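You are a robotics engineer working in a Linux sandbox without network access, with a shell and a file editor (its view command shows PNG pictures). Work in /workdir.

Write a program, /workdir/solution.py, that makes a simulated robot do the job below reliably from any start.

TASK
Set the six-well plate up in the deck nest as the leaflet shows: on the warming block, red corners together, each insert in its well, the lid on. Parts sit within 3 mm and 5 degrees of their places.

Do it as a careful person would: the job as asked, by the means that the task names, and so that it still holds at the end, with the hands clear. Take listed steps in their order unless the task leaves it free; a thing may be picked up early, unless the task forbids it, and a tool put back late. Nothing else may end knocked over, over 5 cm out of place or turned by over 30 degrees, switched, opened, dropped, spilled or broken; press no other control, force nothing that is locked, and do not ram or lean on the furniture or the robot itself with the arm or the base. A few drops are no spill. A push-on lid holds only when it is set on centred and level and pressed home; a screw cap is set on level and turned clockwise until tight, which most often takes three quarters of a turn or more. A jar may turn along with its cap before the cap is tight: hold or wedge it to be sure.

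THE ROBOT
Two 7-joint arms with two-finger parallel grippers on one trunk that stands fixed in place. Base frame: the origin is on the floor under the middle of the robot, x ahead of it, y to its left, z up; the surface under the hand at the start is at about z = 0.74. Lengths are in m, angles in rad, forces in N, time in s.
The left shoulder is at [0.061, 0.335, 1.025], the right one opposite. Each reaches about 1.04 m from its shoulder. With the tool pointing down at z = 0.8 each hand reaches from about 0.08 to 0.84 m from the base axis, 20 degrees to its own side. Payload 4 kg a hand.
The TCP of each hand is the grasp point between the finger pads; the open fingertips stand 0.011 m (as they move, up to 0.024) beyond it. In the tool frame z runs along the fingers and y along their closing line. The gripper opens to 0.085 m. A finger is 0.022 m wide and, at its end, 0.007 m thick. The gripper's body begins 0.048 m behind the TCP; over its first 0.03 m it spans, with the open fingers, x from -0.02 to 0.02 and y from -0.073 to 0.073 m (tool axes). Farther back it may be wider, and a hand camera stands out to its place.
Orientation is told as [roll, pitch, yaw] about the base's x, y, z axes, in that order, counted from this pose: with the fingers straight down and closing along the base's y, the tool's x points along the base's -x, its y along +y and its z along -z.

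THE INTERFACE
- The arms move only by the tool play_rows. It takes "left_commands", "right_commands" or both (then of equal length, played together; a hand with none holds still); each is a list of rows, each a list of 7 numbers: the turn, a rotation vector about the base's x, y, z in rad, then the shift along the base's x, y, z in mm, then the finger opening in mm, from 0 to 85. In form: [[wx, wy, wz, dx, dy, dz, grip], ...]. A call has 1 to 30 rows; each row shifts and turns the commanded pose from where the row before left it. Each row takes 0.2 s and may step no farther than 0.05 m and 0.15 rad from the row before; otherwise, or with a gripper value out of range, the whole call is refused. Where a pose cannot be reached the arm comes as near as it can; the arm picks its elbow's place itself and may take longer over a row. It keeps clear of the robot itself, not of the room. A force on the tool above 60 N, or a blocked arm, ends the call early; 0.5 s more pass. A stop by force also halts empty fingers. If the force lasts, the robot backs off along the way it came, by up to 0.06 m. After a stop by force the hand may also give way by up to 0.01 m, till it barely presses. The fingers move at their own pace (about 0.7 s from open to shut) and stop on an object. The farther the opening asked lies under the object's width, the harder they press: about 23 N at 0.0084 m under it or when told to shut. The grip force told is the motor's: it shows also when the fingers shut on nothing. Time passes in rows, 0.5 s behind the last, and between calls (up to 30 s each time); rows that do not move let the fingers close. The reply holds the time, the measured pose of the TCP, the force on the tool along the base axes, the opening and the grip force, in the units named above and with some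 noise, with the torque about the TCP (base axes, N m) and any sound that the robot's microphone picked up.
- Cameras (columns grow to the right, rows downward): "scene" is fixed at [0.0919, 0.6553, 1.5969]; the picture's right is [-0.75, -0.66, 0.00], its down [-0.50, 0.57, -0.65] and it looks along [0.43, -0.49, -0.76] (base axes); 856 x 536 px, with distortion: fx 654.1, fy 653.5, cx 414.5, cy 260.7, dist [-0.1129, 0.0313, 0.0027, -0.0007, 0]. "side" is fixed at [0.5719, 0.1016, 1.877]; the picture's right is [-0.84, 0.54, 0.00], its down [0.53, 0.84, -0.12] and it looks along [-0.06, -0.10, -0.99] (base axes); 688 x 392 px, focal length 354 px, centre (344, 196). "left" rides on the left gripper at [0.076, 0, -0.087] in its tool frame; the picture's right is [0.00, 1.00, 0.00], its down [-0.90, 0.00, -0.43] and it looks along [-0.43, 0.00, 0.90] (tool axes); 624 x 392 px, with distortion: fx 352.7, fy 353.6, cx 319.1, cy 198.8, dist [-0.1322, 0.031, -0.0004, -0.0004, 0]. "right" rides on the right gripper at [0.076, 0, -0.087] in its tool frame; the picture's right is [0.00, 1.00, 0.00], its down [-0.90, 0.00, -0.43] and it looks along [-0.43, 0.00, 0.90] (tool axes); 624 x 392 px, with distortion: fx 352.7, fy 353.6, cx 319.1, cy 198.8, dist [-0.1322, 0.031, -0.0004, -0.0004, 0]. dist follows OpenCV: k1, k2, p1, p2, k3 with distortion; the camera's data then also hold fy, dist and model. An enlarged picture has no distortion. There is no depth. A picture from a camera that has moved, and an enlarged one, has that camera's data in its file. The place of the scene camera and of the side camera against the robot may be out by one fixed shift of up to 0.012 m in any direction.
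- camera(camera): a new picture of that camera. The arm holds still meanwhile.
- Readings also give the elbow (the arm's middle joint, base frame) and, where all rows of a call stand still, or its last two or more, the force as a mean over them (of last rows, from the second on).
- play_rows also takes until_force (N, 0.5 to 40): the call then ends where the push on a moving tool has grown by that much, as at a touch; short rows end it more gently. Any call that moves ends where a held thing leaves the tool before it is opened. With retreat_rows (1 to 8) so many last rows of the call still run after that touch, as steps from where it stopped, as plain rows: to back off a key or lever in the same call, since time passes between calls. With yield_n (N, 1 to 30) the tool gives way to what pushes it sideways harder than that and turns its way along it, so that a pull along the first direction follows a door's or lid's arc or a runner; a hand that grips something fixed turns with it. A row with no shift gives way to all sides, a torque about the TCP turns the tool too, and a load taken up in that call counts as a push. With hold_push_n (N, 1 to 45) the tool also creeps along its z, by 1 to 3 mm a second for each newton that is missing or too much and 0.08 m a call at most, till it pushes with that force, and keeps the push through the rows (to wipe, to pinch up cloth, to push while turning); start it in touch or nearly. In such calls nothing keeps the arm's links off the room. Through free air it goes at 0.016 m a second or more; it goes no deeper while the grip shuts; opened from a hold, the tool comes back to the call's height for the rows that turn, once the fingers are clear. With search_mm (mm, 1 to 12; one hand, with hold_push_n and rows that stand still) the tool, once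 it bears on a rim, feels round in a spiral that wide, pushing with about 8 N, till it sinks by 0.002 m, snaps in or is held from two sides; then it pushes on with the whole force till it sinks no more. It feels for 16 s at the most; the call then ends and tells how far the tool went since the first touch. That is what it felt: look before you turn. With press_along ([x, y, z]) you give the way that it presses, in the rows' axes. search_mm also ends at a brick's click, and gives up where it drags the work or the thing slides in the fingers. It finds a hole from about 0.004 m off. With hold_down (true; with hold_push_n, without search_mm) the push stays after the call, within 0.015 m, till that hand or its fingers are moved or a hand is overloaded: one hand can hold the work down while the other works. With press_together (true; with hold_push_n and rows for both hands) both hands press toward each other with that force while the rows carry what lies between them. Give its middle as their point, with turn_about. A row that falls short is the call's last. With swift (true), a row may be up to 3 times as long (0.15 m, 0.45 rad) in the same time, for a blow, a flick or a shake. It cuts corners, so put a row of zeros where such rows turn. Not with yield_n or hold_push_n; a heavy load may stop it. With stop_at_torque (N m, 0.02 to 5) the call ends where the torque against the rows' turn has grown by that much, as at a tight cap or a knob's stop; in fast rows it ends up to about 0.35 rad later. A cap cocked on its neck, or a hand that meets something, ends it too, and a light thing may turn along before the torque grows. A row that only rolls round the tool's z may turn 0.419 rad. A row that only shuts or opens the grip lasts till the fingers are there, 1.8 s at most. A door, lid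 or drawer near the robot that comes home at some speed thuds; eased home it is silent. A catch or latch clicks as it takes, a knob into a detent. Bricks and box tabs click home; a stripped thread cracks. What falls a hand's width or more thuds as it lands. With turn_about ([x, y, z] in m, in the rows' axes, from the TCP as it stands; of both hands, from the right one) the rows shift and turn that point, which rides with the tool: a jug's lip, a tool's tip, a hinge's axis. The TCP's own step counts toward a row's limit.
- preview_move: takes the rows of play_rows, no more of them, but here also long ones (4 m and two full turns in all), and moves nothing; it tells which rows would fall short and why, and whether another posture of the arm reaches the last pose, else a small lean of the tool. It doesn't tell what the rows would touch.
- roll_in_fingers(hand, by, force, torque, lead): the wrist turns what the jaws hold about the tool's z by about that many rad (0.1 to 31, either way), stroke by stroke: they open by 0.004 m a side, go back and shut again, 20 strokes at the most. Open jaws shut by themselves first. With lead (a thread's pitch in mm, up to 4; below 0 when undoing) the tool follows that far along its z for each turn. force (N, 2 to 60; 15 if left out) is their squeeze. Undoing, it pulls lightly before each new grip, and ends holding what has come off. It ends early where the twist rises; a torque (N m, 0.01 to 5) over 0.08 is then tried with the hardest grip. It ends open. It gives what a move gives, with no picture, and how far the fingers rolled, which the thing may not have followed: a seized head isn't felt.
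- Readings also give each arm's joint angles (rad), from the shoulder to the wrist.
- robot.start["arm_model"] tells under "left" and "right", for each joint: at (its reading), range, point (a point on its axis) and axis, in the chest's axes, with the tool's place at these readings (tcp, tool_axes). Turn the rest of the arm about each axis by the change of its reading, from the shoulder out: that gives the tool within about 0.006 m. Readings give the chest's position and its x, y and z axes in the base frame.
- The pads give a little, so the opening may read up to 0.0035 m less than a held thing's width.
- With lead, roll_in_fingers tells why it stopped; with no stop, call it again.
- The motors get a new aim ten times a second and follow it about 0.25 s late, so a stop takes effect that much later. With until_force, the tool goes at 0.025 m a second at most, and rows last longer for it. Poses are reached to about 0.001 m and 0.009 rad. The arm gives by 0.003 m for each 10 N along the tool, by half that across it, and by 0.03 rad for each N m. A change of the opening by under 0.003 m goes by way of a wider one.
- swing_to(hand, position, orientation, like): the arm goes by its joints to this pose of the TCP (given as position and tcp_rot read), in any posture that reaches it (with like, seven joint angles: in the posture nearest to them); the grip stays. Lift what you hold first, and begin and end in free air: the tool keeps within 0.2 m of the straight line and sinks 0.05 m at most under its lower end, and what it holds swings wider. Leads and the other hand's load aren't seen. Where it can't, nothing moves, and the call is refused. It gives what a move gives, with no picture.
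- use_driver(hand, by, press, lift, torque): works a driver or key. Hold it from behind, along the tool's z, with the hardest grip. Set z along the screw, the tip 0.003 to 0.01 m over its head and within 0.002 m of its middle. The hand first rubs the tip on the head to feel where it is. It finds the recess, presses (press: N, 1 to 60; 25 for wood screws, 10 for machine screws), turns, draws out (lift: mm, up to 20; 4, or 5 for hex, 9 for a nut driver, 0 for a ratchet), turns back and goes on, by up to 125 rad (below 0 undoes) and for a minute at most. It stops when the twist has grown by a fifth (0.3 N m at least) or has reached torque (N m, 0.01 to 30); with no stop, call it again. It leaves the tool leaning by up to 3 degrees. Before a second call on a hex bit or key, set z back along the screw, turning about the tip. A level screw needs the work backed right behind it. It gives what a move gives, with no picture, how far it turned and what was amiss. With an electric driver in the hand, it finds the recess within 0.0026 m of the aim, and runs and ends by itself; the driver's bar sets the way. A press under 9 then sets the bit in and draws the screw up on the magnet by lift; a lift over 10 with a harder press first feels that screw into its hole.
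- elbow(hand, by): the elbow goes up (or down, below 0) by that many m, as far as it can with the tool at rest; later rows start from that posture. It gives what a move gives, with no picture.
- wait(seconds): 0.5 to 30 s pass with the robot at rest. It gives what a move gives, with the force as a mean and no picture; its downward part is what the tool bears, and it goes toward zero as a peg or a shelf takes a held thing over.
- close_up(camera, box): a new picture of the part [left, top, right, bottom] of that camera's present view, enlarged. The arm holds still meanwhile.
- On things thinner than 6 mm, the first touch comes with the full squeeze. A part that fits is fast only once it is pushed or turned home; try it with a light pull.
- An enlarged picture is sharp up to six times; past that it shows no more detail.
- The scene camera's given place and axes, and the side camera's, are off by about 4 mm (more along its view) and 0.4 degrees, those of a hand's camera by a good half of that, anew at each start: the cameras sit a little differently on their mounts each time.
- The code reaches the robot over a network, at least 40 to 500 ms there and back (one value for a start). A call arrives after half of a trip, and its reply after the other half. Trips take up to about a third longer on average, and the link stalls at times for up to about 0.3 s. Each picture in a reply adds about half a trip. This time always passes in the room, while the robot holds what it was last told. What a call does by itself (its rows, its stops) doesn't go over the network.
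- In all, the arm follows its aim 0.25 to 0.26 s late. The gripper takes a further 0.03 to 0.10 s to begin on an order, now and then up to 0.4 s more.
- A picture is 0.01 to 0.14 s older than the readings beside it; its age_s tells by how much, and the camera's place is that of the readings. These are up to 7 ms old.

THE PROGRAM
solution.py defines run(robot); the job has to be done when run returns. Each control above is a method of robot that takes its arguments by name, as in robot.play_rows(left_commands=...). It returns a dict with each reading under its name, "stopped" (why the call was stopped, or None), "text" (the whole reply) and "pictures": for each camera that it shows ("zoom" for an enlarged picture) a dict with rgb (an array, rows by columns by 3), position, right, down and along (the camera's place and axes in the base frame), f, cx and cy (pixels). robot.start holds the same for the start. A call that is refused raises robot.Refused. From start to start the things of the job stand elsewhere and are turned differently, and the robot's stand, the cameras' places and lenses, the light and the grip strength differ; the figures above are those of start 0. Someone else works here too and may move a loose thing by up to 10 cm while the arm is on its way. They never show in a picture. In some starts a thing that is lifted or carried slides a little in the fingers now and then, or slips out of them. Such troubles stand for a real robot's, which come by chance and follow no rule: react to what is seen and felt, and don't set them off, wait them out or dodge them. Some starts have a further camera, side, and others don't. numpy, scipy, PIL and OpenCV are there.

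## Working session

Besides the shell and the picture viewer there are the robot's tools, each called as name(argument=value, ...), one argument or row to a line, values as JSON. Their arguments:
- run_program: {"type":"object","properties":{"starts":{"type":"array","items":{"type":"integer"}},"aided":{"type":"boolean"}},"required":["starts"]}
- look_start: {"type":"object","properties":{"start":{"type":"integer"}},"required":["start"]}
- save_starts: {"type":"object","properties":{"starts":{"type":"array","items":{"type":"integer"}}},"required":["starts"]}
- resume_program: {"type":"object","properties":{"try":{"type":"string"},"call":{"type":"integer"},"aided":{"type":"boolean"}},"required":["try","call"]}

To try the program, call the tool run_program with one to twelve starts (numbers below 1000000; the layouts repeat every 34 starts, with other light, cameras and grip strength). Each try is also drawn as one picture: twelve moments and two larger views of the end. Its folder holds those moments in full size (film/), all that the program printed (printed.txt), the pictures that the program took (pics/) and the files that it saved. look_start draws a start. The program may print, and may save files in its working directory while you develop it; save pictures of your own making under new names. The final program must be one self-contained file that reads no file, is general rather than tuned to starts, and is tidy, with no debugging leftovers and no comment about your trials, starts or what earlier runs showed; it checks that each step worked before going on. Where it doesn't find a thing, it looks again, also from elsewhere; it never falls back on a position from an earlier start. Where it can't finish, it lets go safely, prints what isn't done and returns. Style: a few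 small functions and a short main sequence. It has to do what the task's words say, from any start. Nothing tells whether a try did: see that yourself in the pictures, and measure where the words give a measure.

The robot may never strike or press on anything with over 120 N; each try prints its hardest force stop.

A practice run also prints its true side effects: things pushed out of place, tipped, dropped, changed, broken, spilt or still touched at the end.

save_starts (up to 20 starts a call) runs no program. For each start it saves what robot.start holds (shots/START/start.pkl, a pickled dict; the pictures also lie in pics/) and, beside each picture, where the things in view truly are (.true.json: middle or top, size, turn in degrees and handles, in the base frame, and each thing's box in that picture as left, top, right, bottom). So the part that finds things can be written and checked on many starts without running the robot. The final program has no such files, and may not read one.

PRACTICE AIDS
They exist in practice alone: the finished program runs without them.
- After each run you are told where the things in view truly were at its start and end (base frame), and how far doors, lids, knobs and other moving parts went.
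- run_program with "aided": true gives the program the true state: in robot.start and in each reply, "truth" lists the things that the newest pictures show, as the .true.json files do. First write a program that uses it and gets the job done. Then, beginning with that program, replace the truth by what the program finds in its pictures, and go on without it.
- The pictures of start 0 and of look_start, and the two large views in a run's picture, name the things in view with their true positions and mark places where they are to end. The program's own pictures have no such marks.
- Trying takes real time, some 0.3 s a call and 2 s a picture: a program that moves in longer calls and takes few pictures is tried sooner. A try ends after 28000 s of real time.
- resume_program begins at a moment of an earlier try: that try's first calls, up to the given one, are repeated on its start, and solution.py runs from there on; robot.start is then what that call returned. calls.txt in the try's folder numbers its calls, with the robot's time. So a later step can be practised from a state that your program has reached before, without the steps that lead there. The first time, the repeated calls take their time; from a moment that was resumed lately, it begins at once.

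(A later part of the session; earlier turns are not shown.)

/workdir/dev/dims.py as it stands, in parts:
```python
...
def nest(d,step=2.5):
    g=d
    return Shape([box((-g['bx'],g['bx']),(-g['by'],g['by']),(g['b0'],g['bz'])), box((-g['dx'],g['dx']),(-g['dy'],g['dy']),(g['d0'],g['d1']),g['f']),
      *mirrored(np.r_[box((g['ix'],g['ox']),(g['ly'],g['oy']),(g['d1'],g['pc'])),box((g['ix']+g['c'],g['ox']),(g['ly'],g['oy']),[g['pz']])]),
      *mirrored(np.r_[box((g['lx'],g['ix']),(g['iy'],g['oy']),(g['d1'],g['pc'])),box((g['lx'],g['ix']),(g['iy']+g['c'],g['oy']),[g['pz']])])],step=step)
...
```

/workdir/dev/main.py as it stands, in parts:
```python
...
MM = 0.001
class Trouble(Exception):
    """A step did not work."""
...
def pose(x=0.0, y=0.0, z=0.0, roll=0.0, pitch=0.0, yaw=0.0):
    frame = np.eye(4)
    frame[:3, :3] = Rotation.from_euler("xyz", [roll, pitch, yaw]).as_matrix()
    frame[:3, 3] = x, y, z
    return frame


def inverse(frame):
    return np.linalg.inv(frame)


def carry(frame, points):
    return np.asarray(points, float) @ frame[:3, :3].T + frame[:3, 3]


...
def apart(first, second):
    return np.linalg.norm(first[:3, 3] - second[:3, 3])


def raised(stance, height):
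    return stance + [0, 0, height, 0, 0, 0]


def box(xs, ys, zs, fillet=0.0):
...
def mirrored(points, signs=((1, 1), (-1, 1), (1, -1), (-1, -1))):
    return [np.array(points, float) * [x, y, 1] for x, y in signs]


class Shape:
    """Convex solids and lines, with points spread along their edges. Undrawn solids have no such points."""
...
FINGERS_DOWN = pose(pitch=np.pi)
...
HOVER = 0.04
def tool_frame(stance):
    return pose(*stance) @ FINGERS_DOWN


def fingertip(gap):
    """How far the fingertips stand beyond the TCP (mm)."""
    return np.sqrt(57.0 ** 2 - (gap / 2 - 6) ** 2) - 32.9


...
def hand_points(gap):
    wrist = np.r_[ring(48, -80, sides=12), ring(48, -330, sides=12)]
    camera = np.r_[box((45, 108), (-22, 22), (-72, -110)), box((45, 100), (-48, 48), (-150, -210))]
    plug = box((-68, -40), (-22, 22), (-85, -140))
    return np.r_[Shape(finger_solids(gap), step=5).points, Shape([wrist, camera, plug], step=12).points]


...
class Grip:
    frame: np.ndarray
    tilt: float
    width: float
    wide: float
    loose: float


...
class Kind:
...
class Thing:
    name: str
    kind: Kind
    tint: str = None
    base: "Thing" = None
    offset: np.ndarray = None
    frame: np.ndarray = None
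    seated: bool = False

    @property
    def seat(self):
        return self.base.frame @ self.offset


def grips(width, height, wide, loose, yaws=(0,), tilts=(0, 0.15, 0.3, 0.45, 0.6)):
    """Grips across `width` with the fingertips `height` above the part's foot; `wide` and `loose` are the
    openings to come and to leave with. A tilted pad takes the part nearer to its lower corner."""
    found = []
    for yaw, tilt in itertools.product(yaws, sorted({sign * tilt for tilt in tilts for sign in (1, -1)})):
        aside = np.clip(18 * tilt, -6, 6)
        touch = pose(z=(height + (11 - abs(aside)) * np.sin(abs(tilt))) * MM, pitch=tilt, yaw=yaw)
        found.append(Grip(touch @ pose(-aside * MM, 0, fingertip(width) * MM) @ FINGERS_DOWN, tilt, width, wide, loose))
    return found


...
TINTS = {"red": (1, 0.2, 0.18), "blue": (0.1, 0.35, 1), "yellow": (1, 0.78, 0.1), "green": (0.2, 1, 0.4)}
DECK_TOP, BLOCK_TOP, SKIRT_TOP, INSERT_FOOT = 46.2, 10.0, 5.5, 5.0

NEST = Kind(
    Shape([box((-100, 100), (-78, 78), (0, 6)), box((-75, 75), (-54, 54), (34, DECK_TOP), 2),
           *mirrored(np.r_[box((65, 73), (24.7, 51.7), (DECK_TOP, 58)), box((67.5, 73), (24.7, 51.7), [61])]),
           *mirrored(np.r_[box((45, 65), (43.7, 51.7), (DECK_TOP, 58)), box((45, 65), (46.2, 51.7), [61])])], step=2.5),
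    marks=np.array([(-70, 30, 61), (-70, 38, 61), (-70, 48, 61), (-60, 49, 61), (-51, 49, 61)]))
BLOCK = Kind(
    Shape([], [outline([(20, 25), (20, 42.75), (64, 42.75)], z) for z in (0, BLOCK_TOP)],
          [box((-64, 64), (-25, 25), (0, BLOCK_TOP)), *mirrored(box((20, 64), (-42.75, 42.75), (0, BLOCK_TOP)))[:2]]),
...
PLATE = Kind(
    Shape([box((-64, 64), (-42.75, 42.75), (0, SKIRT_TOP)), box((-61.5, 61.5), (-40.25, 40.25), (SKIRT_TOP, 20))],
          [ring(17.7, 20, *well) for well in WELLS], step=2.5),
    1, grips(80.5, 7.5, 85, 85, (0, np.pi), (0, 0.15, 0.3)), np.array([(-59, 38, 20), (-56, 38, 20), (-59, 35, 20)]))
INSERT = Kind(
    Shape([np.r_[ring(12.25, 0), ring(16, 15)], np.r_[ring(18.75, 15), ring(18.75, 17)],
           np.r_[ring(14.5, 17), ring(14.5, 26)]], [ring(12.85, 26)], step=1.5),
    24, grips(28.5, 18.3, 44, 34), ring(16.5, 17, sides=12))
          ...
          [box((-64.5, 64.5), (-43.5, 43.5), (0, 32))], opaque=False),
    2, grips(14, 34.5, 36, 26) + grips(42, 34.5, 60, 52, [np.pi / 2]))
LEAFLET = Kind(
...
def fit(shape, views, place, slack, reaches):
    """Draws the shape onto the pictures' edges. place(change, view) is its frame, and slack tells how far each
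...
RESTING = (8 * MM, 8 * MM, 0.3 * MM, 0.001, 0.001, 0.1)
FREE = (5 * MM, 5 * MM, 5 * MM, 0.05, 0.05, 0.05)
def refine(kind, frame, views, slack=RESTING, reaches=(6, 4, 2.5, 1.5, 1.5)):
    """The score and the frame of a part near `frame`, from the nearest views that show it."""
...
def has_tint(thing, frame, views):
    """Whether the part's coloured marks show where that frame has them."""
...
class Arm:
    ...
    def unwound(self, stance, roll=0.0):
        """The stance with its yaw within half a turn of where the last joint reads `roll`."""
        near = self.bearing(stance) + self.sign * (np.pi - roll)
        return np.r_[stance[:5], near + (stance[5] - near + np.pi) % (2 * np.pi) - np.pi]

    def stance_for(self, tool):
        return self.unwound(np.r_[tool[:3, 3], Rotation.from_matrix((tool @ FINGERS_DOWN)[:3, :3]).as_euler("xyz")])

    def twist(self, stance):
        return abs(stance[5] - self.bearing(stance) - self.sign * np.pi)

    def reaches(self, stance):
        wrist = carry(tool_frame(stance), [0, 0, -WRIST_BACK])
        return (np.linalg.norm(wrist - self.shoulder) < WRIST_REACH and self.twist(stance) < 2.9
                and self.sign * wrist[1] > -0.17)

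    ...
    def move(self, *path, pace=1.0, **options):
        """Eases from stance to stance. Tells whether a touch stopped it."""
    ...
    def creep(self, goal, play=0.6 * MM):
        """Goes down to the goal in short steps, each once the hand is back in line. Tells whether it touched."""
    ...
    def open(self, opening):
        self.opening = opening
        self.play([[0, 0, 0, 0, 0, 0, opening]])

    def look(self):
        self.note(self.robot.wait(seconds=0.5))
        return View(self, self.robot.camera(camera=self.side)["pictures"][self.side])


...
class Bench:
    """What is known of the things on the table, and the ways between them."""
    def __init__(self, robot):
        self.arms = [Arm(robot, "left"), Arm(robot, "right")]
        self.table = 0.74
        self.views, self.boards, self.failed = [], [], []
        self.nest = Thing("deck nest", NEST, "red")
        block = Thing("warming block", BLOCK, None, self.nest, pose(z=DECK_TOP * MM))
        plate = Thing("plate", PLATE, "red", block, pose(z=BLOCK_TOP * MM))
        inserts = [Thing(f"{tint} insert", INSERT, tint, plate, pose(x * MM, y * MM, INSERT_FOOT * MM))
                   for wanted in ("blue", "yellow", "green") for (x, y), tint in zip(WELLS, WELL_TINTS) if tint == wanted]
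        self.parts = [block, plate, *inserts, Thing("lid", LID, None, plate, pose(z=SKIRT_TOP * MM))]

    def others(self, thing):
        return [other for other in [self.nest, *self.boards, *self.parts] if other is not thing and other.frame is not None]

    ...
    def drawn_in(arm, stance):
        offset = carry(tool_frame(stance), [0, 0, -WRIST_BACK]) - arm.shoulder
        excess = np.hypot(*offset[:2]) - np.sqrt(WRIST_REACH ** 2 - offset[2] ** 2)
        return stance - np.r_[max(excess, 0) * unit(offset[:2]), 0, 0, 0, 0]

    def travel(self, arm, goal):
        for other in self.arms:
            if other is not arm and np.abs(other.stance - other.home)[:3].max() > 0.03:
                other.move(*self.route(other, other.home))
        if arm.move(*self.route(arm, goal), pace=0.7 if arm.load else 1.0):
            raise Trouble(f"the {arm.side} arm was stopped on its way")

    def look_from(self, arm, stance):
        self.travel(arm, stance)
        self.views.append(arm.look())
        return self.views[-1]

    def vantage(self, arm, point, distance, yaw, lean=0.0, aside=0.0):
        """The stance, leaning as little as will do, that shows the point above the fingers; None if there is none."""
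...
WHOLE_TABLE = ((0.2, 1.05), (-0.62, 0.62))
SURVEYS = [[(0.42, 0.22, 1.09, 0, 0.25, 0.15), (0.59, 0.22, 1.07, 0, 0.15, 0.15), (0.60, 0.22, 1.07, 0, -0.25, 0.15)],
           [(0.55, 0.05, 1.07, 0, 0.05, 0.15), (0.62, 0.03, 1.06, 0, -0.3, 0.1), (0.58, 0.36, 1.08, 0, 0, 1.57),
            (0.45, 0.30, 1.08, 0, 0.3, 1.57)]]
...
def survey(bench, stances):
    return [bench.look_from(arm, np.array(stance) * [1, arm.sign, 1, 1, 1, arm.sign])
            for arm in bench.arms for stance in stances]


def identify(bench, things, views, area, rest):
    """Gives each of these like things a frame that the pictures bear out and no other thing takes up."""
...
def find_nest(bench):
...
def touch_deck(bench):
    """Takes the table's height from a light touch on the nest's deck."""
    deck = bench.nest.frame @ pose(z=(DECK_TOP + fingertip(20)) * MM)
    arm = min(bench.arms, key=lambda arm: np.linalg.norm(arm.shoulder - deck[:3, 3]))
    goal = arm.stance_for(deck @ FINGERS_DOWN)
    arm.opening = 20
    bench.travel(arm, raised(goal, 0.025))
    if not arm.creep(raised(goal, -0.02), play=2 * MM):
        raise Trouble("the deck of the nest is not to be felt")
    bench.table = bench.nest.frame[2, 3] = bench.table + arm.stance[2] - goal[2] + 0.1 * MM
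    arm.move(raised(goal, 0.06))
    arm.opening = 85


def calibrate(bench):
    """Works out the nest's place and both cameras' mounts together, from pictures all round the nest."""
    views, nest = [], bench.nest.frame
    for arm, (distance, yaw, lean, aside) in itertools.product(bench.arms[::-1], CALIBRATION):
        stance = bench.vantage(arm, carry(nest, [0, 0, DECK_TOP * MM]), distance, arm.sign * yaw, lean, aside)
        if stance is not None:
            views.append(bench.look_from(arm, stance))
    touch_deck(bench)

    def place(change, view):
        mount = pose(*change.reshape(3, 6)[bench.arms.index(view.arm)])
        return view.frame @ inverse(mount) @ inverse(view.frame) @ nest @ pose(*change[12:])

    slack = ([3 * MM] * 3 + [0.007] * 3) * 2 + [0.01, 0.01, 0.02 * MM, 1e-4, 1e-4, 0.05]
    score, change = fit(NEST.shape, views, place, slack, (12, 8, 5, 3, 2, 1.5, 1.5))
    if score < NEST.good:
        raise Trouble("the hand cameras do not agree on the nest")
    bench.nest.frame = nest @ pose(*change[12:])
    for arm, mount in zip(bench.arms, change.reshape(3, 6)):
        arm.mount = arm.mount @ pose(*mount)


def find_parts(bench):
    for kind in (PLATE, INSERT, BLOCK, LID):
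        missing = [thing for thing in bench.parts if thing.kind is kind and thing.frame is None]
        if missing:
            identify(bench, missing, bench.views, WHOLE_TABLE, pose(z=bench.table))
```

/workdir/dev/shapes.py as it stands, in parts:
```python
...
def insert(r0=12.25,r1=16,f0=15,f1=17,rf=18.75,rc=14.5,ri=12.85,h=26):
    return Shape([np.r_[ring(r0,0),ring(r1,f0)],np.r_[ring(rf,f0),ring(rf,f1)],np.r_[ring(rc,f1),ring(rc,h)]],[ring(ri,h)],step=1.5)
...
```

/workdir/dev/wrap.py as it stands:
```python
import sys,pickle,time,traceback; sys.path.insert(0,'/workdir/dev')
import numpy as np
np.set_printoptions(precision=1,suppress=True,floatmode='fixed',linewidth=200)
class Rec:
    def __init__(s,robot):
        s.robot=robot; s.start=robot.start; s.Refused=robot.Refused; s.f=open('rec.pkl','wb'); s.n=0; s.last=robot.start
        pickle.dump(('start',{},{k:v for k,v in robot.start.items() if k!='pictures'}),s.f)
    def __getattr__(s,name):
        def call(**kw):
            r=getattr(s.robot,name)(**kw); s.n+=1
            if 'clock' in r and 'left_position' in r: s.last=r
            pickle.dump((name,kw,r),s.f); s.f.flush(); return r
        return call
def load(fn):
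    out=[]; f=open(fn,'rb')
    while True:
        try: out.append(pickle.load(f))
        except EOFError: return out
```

```bash
cd /workdir/dev && python - <<'E'
s=open('main.py').read()
i=s.index('NEST = Kind('); j=s.index('BLOCK = Kind(')
s=s[:i]+'''NEST = Kind(
    Shape([box((-99.7, 99.7), (-77.7, 77.7), (0, 7.4)), box((-75.8, 75.8), (-54.8, 54.8), (32.2, DECK_TOP), 3),
           *mirrored(np.r_[box((64.5, 72.5), (26.1, 51.4), (DECK_TOP, 58.5)), box((68, 72.5), (26.1, 51.4), [61])]),
           *mirrored(np.r_[box((45.1, 64.5), (43.5, 51.4), (DECK_TOP, 58.5)), box((45.1, 64.5), (47, 51.4), [61])])],
          step=2.5),
    marks=np.array([(-69, 31, 61), (-69, 39, 61), (-69, 47, 61), (-59, 48, 61), (-51, 48, 61)]))
'''+s[j:]
s=s.replace("= 46.2, 10.0, 5.5, 5.0","= 46.0, 10.0, 5.5, 5.0")
s=s.replace('''"red", block, pose(z=BLOCK_TOP * MM))''','''"red", self.nest, pose(z=(DECK_TOP + BLOCK_TOP) * MM))''')
s=s.replace("self.views, self.boards, self.failed = [], [], []","self.views, self.boards = [], []\n        self.dice, self.doubt = np.random.default_rng(0), 0.0")
s=s.replace("(0.42, 0.22, 1.09, 0, 0.25, 0.15)","(0.42, 0.22, 1.09, 0, 0.17, 0.15)")
s=s.replace('''    views, nest = [], bench.nest.frame
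''','''    nest = bench.nest.frame
''').replace('''            views.append(bench.look_from(arm, stance))
    touch_deck(bench)
''','''            bench.look_from(arm, stance)
    touch_deck(bench)
''').replace("fit(NEST.shape, views, place, slack","fit(NEST.shape, bench.views, place, slack")
s=s.replace(" + 0.1 * MM\n    arm.move"," - 0.1 * MM\n    arm.move")
s=s.replace('''    seated: bool = False
''','''    lost: bool = False
    seated: bool = False
''')
s+='''

def look_at(bench, point, distance, yaws):
    arms = sorted(bench.arms, key=lambda arm: np.linalg.norm(arm.shoulder - point))
    stances = [(arms[0], bench.vantage(arms[0], point, distance, arms[0].sign * yaw)) for yaw in yaws]
    return [bench.look_from(arm, stance) for arm, stance in stances if stance is not None]


def rests(bench, thing):
    """The heights and attitudes in which a part may have come to rest."""
    return [pose(z=bench.table), pose(z=thing.seat[2, 3])]


def find(bench, thing):
    """Looks for a part round where it was last, then over the whole table."""
    last, thing.frame = thing.frame, None
    for stances in [None] * (last is not None) + SURVEYS:
        if stances:
            views, area = survey(bench, stances), WHOLE_TABLE
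        else:
            views = look_at(bench, np.r_[last[:2, 3], bench.table], 0.38, (1.9, 0.6))
            area = last[:2, 3:] + [-0.22, 0.22]
        for rest in rests(bench, thing):
            identify(bench, [thing], views, area, rest)
            if thing.frame is not None:
                thing.lost = False
                return
    raise Trouble(f"the {thing.name} is not to be seen")


def measure(thing, frame, views, slack):
    """The part's frame if the pictures show it near that one, else None."""
    seeds = [pose(x * MM, y * MM) @ frame for x, y in ((0, 0), (2, 0), (-2, 0), (0, 2), (0, -2))]
    score, frame = max((refine(thing.kind, seed, views, slack) for seed in seeds), key=lambda pair: pair[0])
    return frame if score > thing.kind.good and has_tint(thing, frame, views) else None


def measure_load(arm):
    """Finds how the part now lies between the pads; it may have slid and swung. Returns how far it had moved."""
    view, thing, pads = arm.look(), arm.load, pose(z=fingertip(arm.grip.width) * MM - 4 * MM)
    fitted = []
    for x, z, pitch in itertools.product((0, 5 * MM, -5 * MM), (0, 4 * MM), (0, 0.12, -0.12)):
        def place(change, _, seed=np.array([x, 0, z, 0, pitch, 0])):
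            return view.tool @ pads @ pose(*seed + change) @ inverse(pads) @ arm.held

        score, change = fit(thing.kind.shape, [view], place, (4 * MM, MM, 3 * MM, 0.005, 0.05, 0.02), (14, 8, 4, 2.5, 2))
        fitted.append((score, place(change, view)))
    score, frame = max(fitted, key=lambda pair: pair[0])
    if score < thing.kind.good:
        raise Trouble(f"the {thing.name} is not to be made out in the fingers")
    shift = mismatch(thing, frame, view.tool @ arm.held)
    arm.held = inverse(view.tool) @ frame
    return shift


def mismatch(thing, first, second):
    """How far the part's edges lie apart between two frames, but for turns that leave it looking the same."""
    points = thing.kind.shape.points
    return min(np.linalg.norm(carry(first @ turn, points) - carry(second, points), axis=1).max()
               for turn in turns(thing.kind, 15 if thing.kind is INSERT else 1))


def turns(kind, finer=1):
    return [pose(yaw=yaw) for yaw in np.linspace(0, 2 * np.pi, kind.turns * finer, endpoint=False)]


# ---------------------------------------------------------------- planning

@dataclass
class Plan:
    cost: float
    arm: Arm = None
    grip: Grip = None
    stance: np.ndarray = None
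    target: np.ndarray = None


def best_stance(bench, arm, thing, frame, hold, opening, yaw):
    """The cost and the stance for holding the part in that frame, with the tool at `hold` on it."""
    best = np.inf, None
    for turn in turns(thing.kind):
        stance = arm.stance_for(frame @ turn @ hold)
        if arm.reaches(stance) and arm.reaches(raised(stance, HOVER)):
            points = carry(tool_frame(stance), hand_points(opening))
            gaps = bench.gaps(points, thing) / MM
            if gaps.min() > 0.5 and points[:, 2].min() > bench.table:
                cost = (np.sum(2 / (gaps + 0.5) - 2 / 30.5) + 0.04 * abs(stance[5] - yaw)
                        + max(arm.twist(stance) - 2.2, 0) + bench.doubt * bench.dice.random())
                best = min(best, (cost, stance), key=lambda pair: pair[0])
    return best


def plan_move(bench, thing, source, target):
    """The best hand and grip to bring a part from one frame to another in one go."""
    best = Plan(np.inf)
    for grip, arm in itertools.product(sorted(thing.kind.grips, key=lambda grip: grip.cost), bench.arms):
        if grip.cost < best.cost:
            taking, stance = best_stance(bench, arm, thing, source, grip.frame, grip.wide, arm.stance[5])
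            if stance is not None:
                cost = grip.cost + taking + best_stance(bench, arm, thing, target, grip.frame, grip.loose, stance[5])[0]
                best = min(best, Plan(cost, arm, grip, stance, target), key=lambda plan: plan.cost)
    return best


def free_spots(bench, thing, source, arms):
    """Clear places on the table within easy reach of these arms, the nearest to the part's way first."""
    yaw = np.arctan2(source[1, 0], source[0, 0])
    spots = [pose(x, y, bench.table, yaw=yaw) for x in np.arange(0.36, 0.7, 0.025) for y in np.arange(-0.28, 0.29, 0.025)]
    for spot in sorted(spots, key=lambda spot: apart(spot, source) + apart(spot, thing.seat)):
        if (all(arm.reaches(arm.unwound(np.r_[spot[:2, 3], bench.table + 0.2, 0, 0, np.pi])) for arm in arms)
                and bench.gaps(carry(spot, thing.kind.shape.points), thing).min() >= 0.03):
            yield spot


def plan_next(bench, thing):
    """Straight to the seat, or, where no good grip serves both ends, first to a place in between."""
    direct = plan_move(bench, thing, thing.frame, thing.seat)
    if direct.grip and not direct.grip.cost:
        return direct
    arms = [bench.nearest_arm(frame[:3, 3]) for frame in (thing.frame, thing.seat)]
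    for spot in itertools.islice(free_spots(bench, thing, thing.frame, arms), 0, 16, 3):
        first = plan_move(bench, thing, thing.frame, spot)
        if first.cost + plan_move(bench, thing, spot, thing.seat).cost + 0.5 < direct.cost:
            return first
    if not direct.grip:
        raise Trouble(f"no hand can get at the {thing.name}")
    return direct


# ---------------------------------------------------------------- handling

def pick(bench, thing, plan):
    arm, grip, expected = plan.arm, plan.grip, thing.frame
    arm.opening = grip.wide
    frame = measure(thing, expected, [bench.look_from(arm, raised(plan.stance, HOVER))], RESTING)
    if frame is None:
        raise Trouble(f"the {thing.name} is no longer where it was")
    thing.frame = frame
    if arm.creep(arm.stance_for(frame @ inverse(expected) @ tool_frame(plan.stance))):
        raise Trouble(f"the fingers met something beside the {thing.name}")
    arm.open(0)
    if abs(arm.gap - grip.width) > 3.5:
        arm.open(grip.wide)
        raise Trouble(f"the fingers did not get the {thing.name}")
    arm.load, arm.grip, arm.held = thing, grip, inverse(tool_frame(arm.stance)) @ frame
    arm.move(raised(arm.stance, HOVER), pace=0.3)


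def aim(bench, arm, target):
    stance = best_stance(bench, arm, arm.load, target, inverse(arm.held), arm.grip.loose, arm.stance[5])[1]
    if stance is None:
        raise Trouble(f"the {arm.load.name} cannot be set down as it is held")
    return stance


NUDGES = [(0, 0), (0, 0), (0.8, 0), (-0.8, 0), (0, 0.8), (0, -0.8)]


def put(bench, arm, target):
    """Lowers the load till it touches, and lets go only if it then stands at the target's height."""
    for x, y in NUDGES:
        for _ in range(3):
            bench.travel(arm, raised(aim(bench, arm, target), HOVER))
            if measure_load(arm) < 4 * MM:
                break
        goal = aim(bench, arm, pose(x * MM, y * MM) @ target)
        for _ in range(3):
            touched = arm.creep(raised(goal, -3 * MM))
            if touched and arm.stance[2] - goal[2] < 1.5 * MM:
                return let_go(arm)
            arm.move(raised(arm.stance, 3 * MM))
        arm.move(raised(goal, HOVER), pace=0.3)
    raise Trouble(f"the {arm.load.name} does not go home")


def let_go(arm):
    thing, arm.load = arm.load, None
    thing.frame = tool_frame(arm.stance) @ arm.held
    arm.open(arm.grip.loose)
    arm.move(raised(arm.stance, 0.012), pace=0.1)
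    arm.move(raised(arm.stance, HOVER))


def inspect(bench, arm, thing):
    """Looks whether the part, and those like it that were placed before, sit in their seats."""
    arm.opening = 85
    views = [bench.look_from(arm, bench.drawn_in(arm, raised(arm.stance, 0.04)))]
    for other in bench.parts:
        if other is thing or other.seated and other.kind is thing.kind:
            frame = measure(other, other.seat, views, FREE)
            other.seated = frame is not None and mismatch(other, frame, other.seat) < 3 * MM
            other.lost = not other.seated
    if thing.seated and thing.kind is PLATE:
        thing.frame = refine(PLATE, thing.seat, views)[1]


def recover(bench):
    """Sets down whatever is held and lifts the hands."""
    for arm in bench.arms:
        if arm.load:
            source = tool_frame(arm.stance) @ arm.held
            put(bench, arm, next(free_spots(bench, arm.load, source, [arm])))
        if arm.stance[2] < bench.table + 0.16:
            arm.move(raised(arm.stance, HOVER), pace=0.3)
        arm.opening = 85


def advance(bench, thing):
    """One move of a part toward its seat."""
    if thing.frame is None or thing.lost:
        find(bench, thing)
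    plan = plan_next(bench, thing)
    thing.lost = True
    pick(bench, thing, plan)
    put(bench, plan.arm, plan.target)
    thing.lost = False
    if apart(plan.target, thing.seat) < MM:
        inspect(bench, plan.arm, thing)
    else:
        thing.frame = plan.target


def assemble(bench):
    for _ in range(30):
        thing = next((thing for thing in bench.parts if not thing.seated), None)
        if thing is None:
            return
        try:
            advance(bench, thing)
            bench.doubt = 0.0
        except Trouble as trouble:
            print(f"Trying again: {trouble}.")
            bench.doubt += 0.2
            recover(bench)


def run(robot):
    bench = Bench(robot)
    try:
        find_nest(bench)
        calibrate(bench)
        find_parts(bench)
        assemble(bench)
    except (Trouble, robot.Refused) as trouble:
        print(f"Stopping: {trouble}.")
    for arm in bench.arms:
        bench.travel(arm, arm.home)
    undone = [thing.name for thing in bench.parts if not thing.seated]
    print("Not in place: " + ", ".join(undone) if undone else "The plate is set up.")
'''
s=s.replace("    tilt: float\n    width","    cost: float\n    width")
s=s.replace("@ FINGERS_DOWN, tilt, width, wide, loose))","@ FINGERS_DOWN,\n                          cost + 2.5 * abs(tilt), width, wide, loose))")
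s=s.replace("tilts=(0, 0.15, 0.3, 0.45, 0.6)):","tilts=(0, 0.15, 0.3, 0.45, 0.6), cost=0.0):")
s=s.replace("grips(42, 34.5, 60, 52, [np.pi / 2]))","grips(42, 34.5, 60, 52, [np.pi / 2], cost=0.6))")
s=s.replace('''    def others(self, thing):''','''    def nearest_arm(self, point):
        return min(self.arms, key=lambda arm: np.linalg.norm(arm.shoulder - point))

    def others(self, thing):''')
s=s.replace("arm = min(bench.arms, key=lambda arm: np.linalg.norm(arm.shoulder - deck[:3, 3]))","arm = bench.nearest_arm(deck[:3, 3])")
s=s.replace('''    arms = sorted(bench.arms, key=lambda arm: np.linalg.norm(arm.shoulder - point))
    stances = [(arms[0], bench.vantage(arms[0], point, distance, arms[0].sign * yaw)) for yaw in yaws]
    return [bench.look_from(arm, stance) for arm, stance in stances if stance is not None]''','''    arm = bench.nearest_arm(point)
    stances = [bench.vantage(arm, point, distance, arm.sign * yaw) for yaw in yaws]
    return [bench.look_from(arm, stance) for stance in stances if stance is not None]''')
open('main.py','w').write(s)
E
cat >> wrap.py <<'E'
def fr(f):
    if f is None: return 'None'
    return f"({f[0,3]*1000:.1f},{f[1,3]*1000:.1f},{f[2,3]*1000:.1f} y{np.degrees(np.arctan2(f[1,0],f[0,0])):.1f} t{np.degrees(np.arccos(min(1,f[2,2]))):.1f})"
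def st(q): return 'None' if q is None else str(np.r_[q[:3]*1000,np.degrees(q[3:])])
def instrument(m,r,fn='log.txt'):
    LOG=open(fn,'w'); t0=time.process_time()
    def say(*a): print(f'[{r.n} {time.process_time()-t0:.0f}]',*a,file=LOG,flush=True)
    def hook(o,name,after):
        f=getattr(o,name)
        def g(*a,**k):
            n=r.n; out=f(*a,**k); after(out,*a,n0=n) if name=='creep' else after(out,*a); return out
        setattr(o,name,g)
    def pr(*a): say('PRINT',*a); print(r.n,*a)
    m.print=pr
    def truth(t):
        T=r.last.get('truth') or []
        T=T['things'] if isinstance(T,dict) else T
        return [(x['centre'],x['yaw'],x['tilt']) for x in T if t.name.split()[0] in x['name']]
    last={}
    def fitted(out,*a): last.setdefault('s',[]).append(out[0])
    def top(): s=last.pop('s',[0]); return round(max(s),2)
    hook(m,'fit',fitted)
    hook(m,'calibrate',lambda o,b:say('calibrated',top(),fr(b.nest.frame),[fr(x.frame) for x in b.boards]))
    hook(m,'find_parts',lambda o,b:(top(),say('parts',[(x.name[:3],fr(x.frame)) for x in b.parts])))
    hook(m,'find',lambda o,b,t:(top(),say('found',t.name,fr(t.frame))))
    hook(m,'plan_next',lambda p,b,t:say('PLAN',t.name,fr(t.frame),p.arm.side,'cost',round(p.cost,2),round(p.grip.cost,2),p.grip.width,st(p.stance),'->',fr(p.target)))
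    hook(m,'measure',lambda o,t,f,*a:say('  measure',t.name,top(),fr(f),fr(o)))
    def ml(o,arm):
        d=arm.held@arm.grip.frame; z=m.inverse(arm.grip.frame)[:3,2]; zz=arm.held[:3,2]
        ref=min((m.inverse(t@arm.grip.frame) for t in m.turns(arm.load.kind)),key=lambda f:np.abs(f-arm.held).sum())
        say('  load',top(),'shift',round(o*1000,1),(arm.held[:3,3]-ref[:3,3])*1000,np.degrees(m.Rotation.from_matrix(arm.held[:3,:3]@ref[:3,:3].T).as_rotvec()),'gap',round(arm.gap,1))
    hook(m,'measure_load',ml)
    hook(m.Arm,'creep',lambda o,arm,goal,*a,n0=0:say('  creep',r.n-n0,'touch' if o else 'there',st(arm.stance-goal),r.last[arm.side+'_wrist_force']))
    hook(m,'inspect',lambda o,b,a,t:say('  seated',[int(x.seated) for x in b.parts]))
    return say
E
cat > ../solution.py <<'E'
import sys; sys.path.insert(0,'/workdir/dev')
from wrap import *
import importlib, main as m
def run(robot):
    importlib.reload(m); r=Rec(robot); instrument(m,r); m.run(r)
E
python -c "import main"
```

```text
(no output)
```

run_program(
  starts=[1],
  aided=true,
)

```text
start 1: the program ran to its end; ended at 1533 s after 1100 calls; force stops 0; side effects: none; picture: runs/010_start1/film.png
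truly, at the start (base frame, m): warming block middle [0.422, 0.089, 0.745], turned -73.0 degrees; six-well plate middle [0.587, 0.204, 0.75], turned 56.0 degrees; blue well insert middle [0.669, -0.004, 0.753], turned 17.0 degrees; yellow well insert middle [0.378, -0.249, 0.753], turned 53.0 degrees; green well insert middle [0.421, -0.047, 0.753], turned 169.0 degrees; green well insert middle [0.441, -0.112, 0.753], turned -123.0 degrees; blue well insert middle [0.553, -0.187, 0.753], turned 42.0 degrees; yellow well insert middle [0.338, -0.341, 0.753], turned -63.0 degrees; deep lid middle [0.772, -0.299, 0.764], turned -162.0 degrees; leaflet middle [0.846, 0.01, 0.873], turned -82.0 degrees; cracked shelf middle [0.574, -0.567, 0.757], turned -178.0 degrees
truly, at the end (base frame, m): warming block middle [0.56, -0.029, 0.791], turned -90.0 degrees; six-well plate middle [0.56, -0.03, 0.806], turned -90.0 degrees; blue well insert middle [0.579, 0.008, 0.814], turned 19.0 degrees; yellow well insert middle [0.541, -0.069, 0.814], turned -14.0 degrees; green well insert middle [0.579, -0.069, 0.814], turned -149.0 degrees; green well insert middle [0.54, 0.009, 0.814], turned -118.0 degrees; blue well insert middle [0.54, -0.032, 0.814], turned 0.0 degrees; yellow well insert middle [0.58, -0.031, 0.814], turned -171.0 degrees; deep lid middle [0.56, -0.031, 0.826], turned -90.0 degrees; cracked shelf middle [0.574, -0.567, 0.757], turned -178.0 degrees; shelf middle [0.525, -0.771, 0.882], turned -90.0 degrees; new shelf middle [0.525, -0.771, 0.847], turned -90.0 degrees
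160 Trying again: the warming block cannot be set down as it is held.
340 Trying again: the yellow insert is no longer where it was.
395 Trying again: the right arm does not come to rest on its aim.
451 Trying again: the right arm does not come to rest on its aim.
507 Trying again: the right arm does not come to rest on its aim.
561 Trying again: the right arm does not come to rest on its aim.
617 Trying again: the right arm does not come to rest on its aim.
1100 The plate is set up.
```

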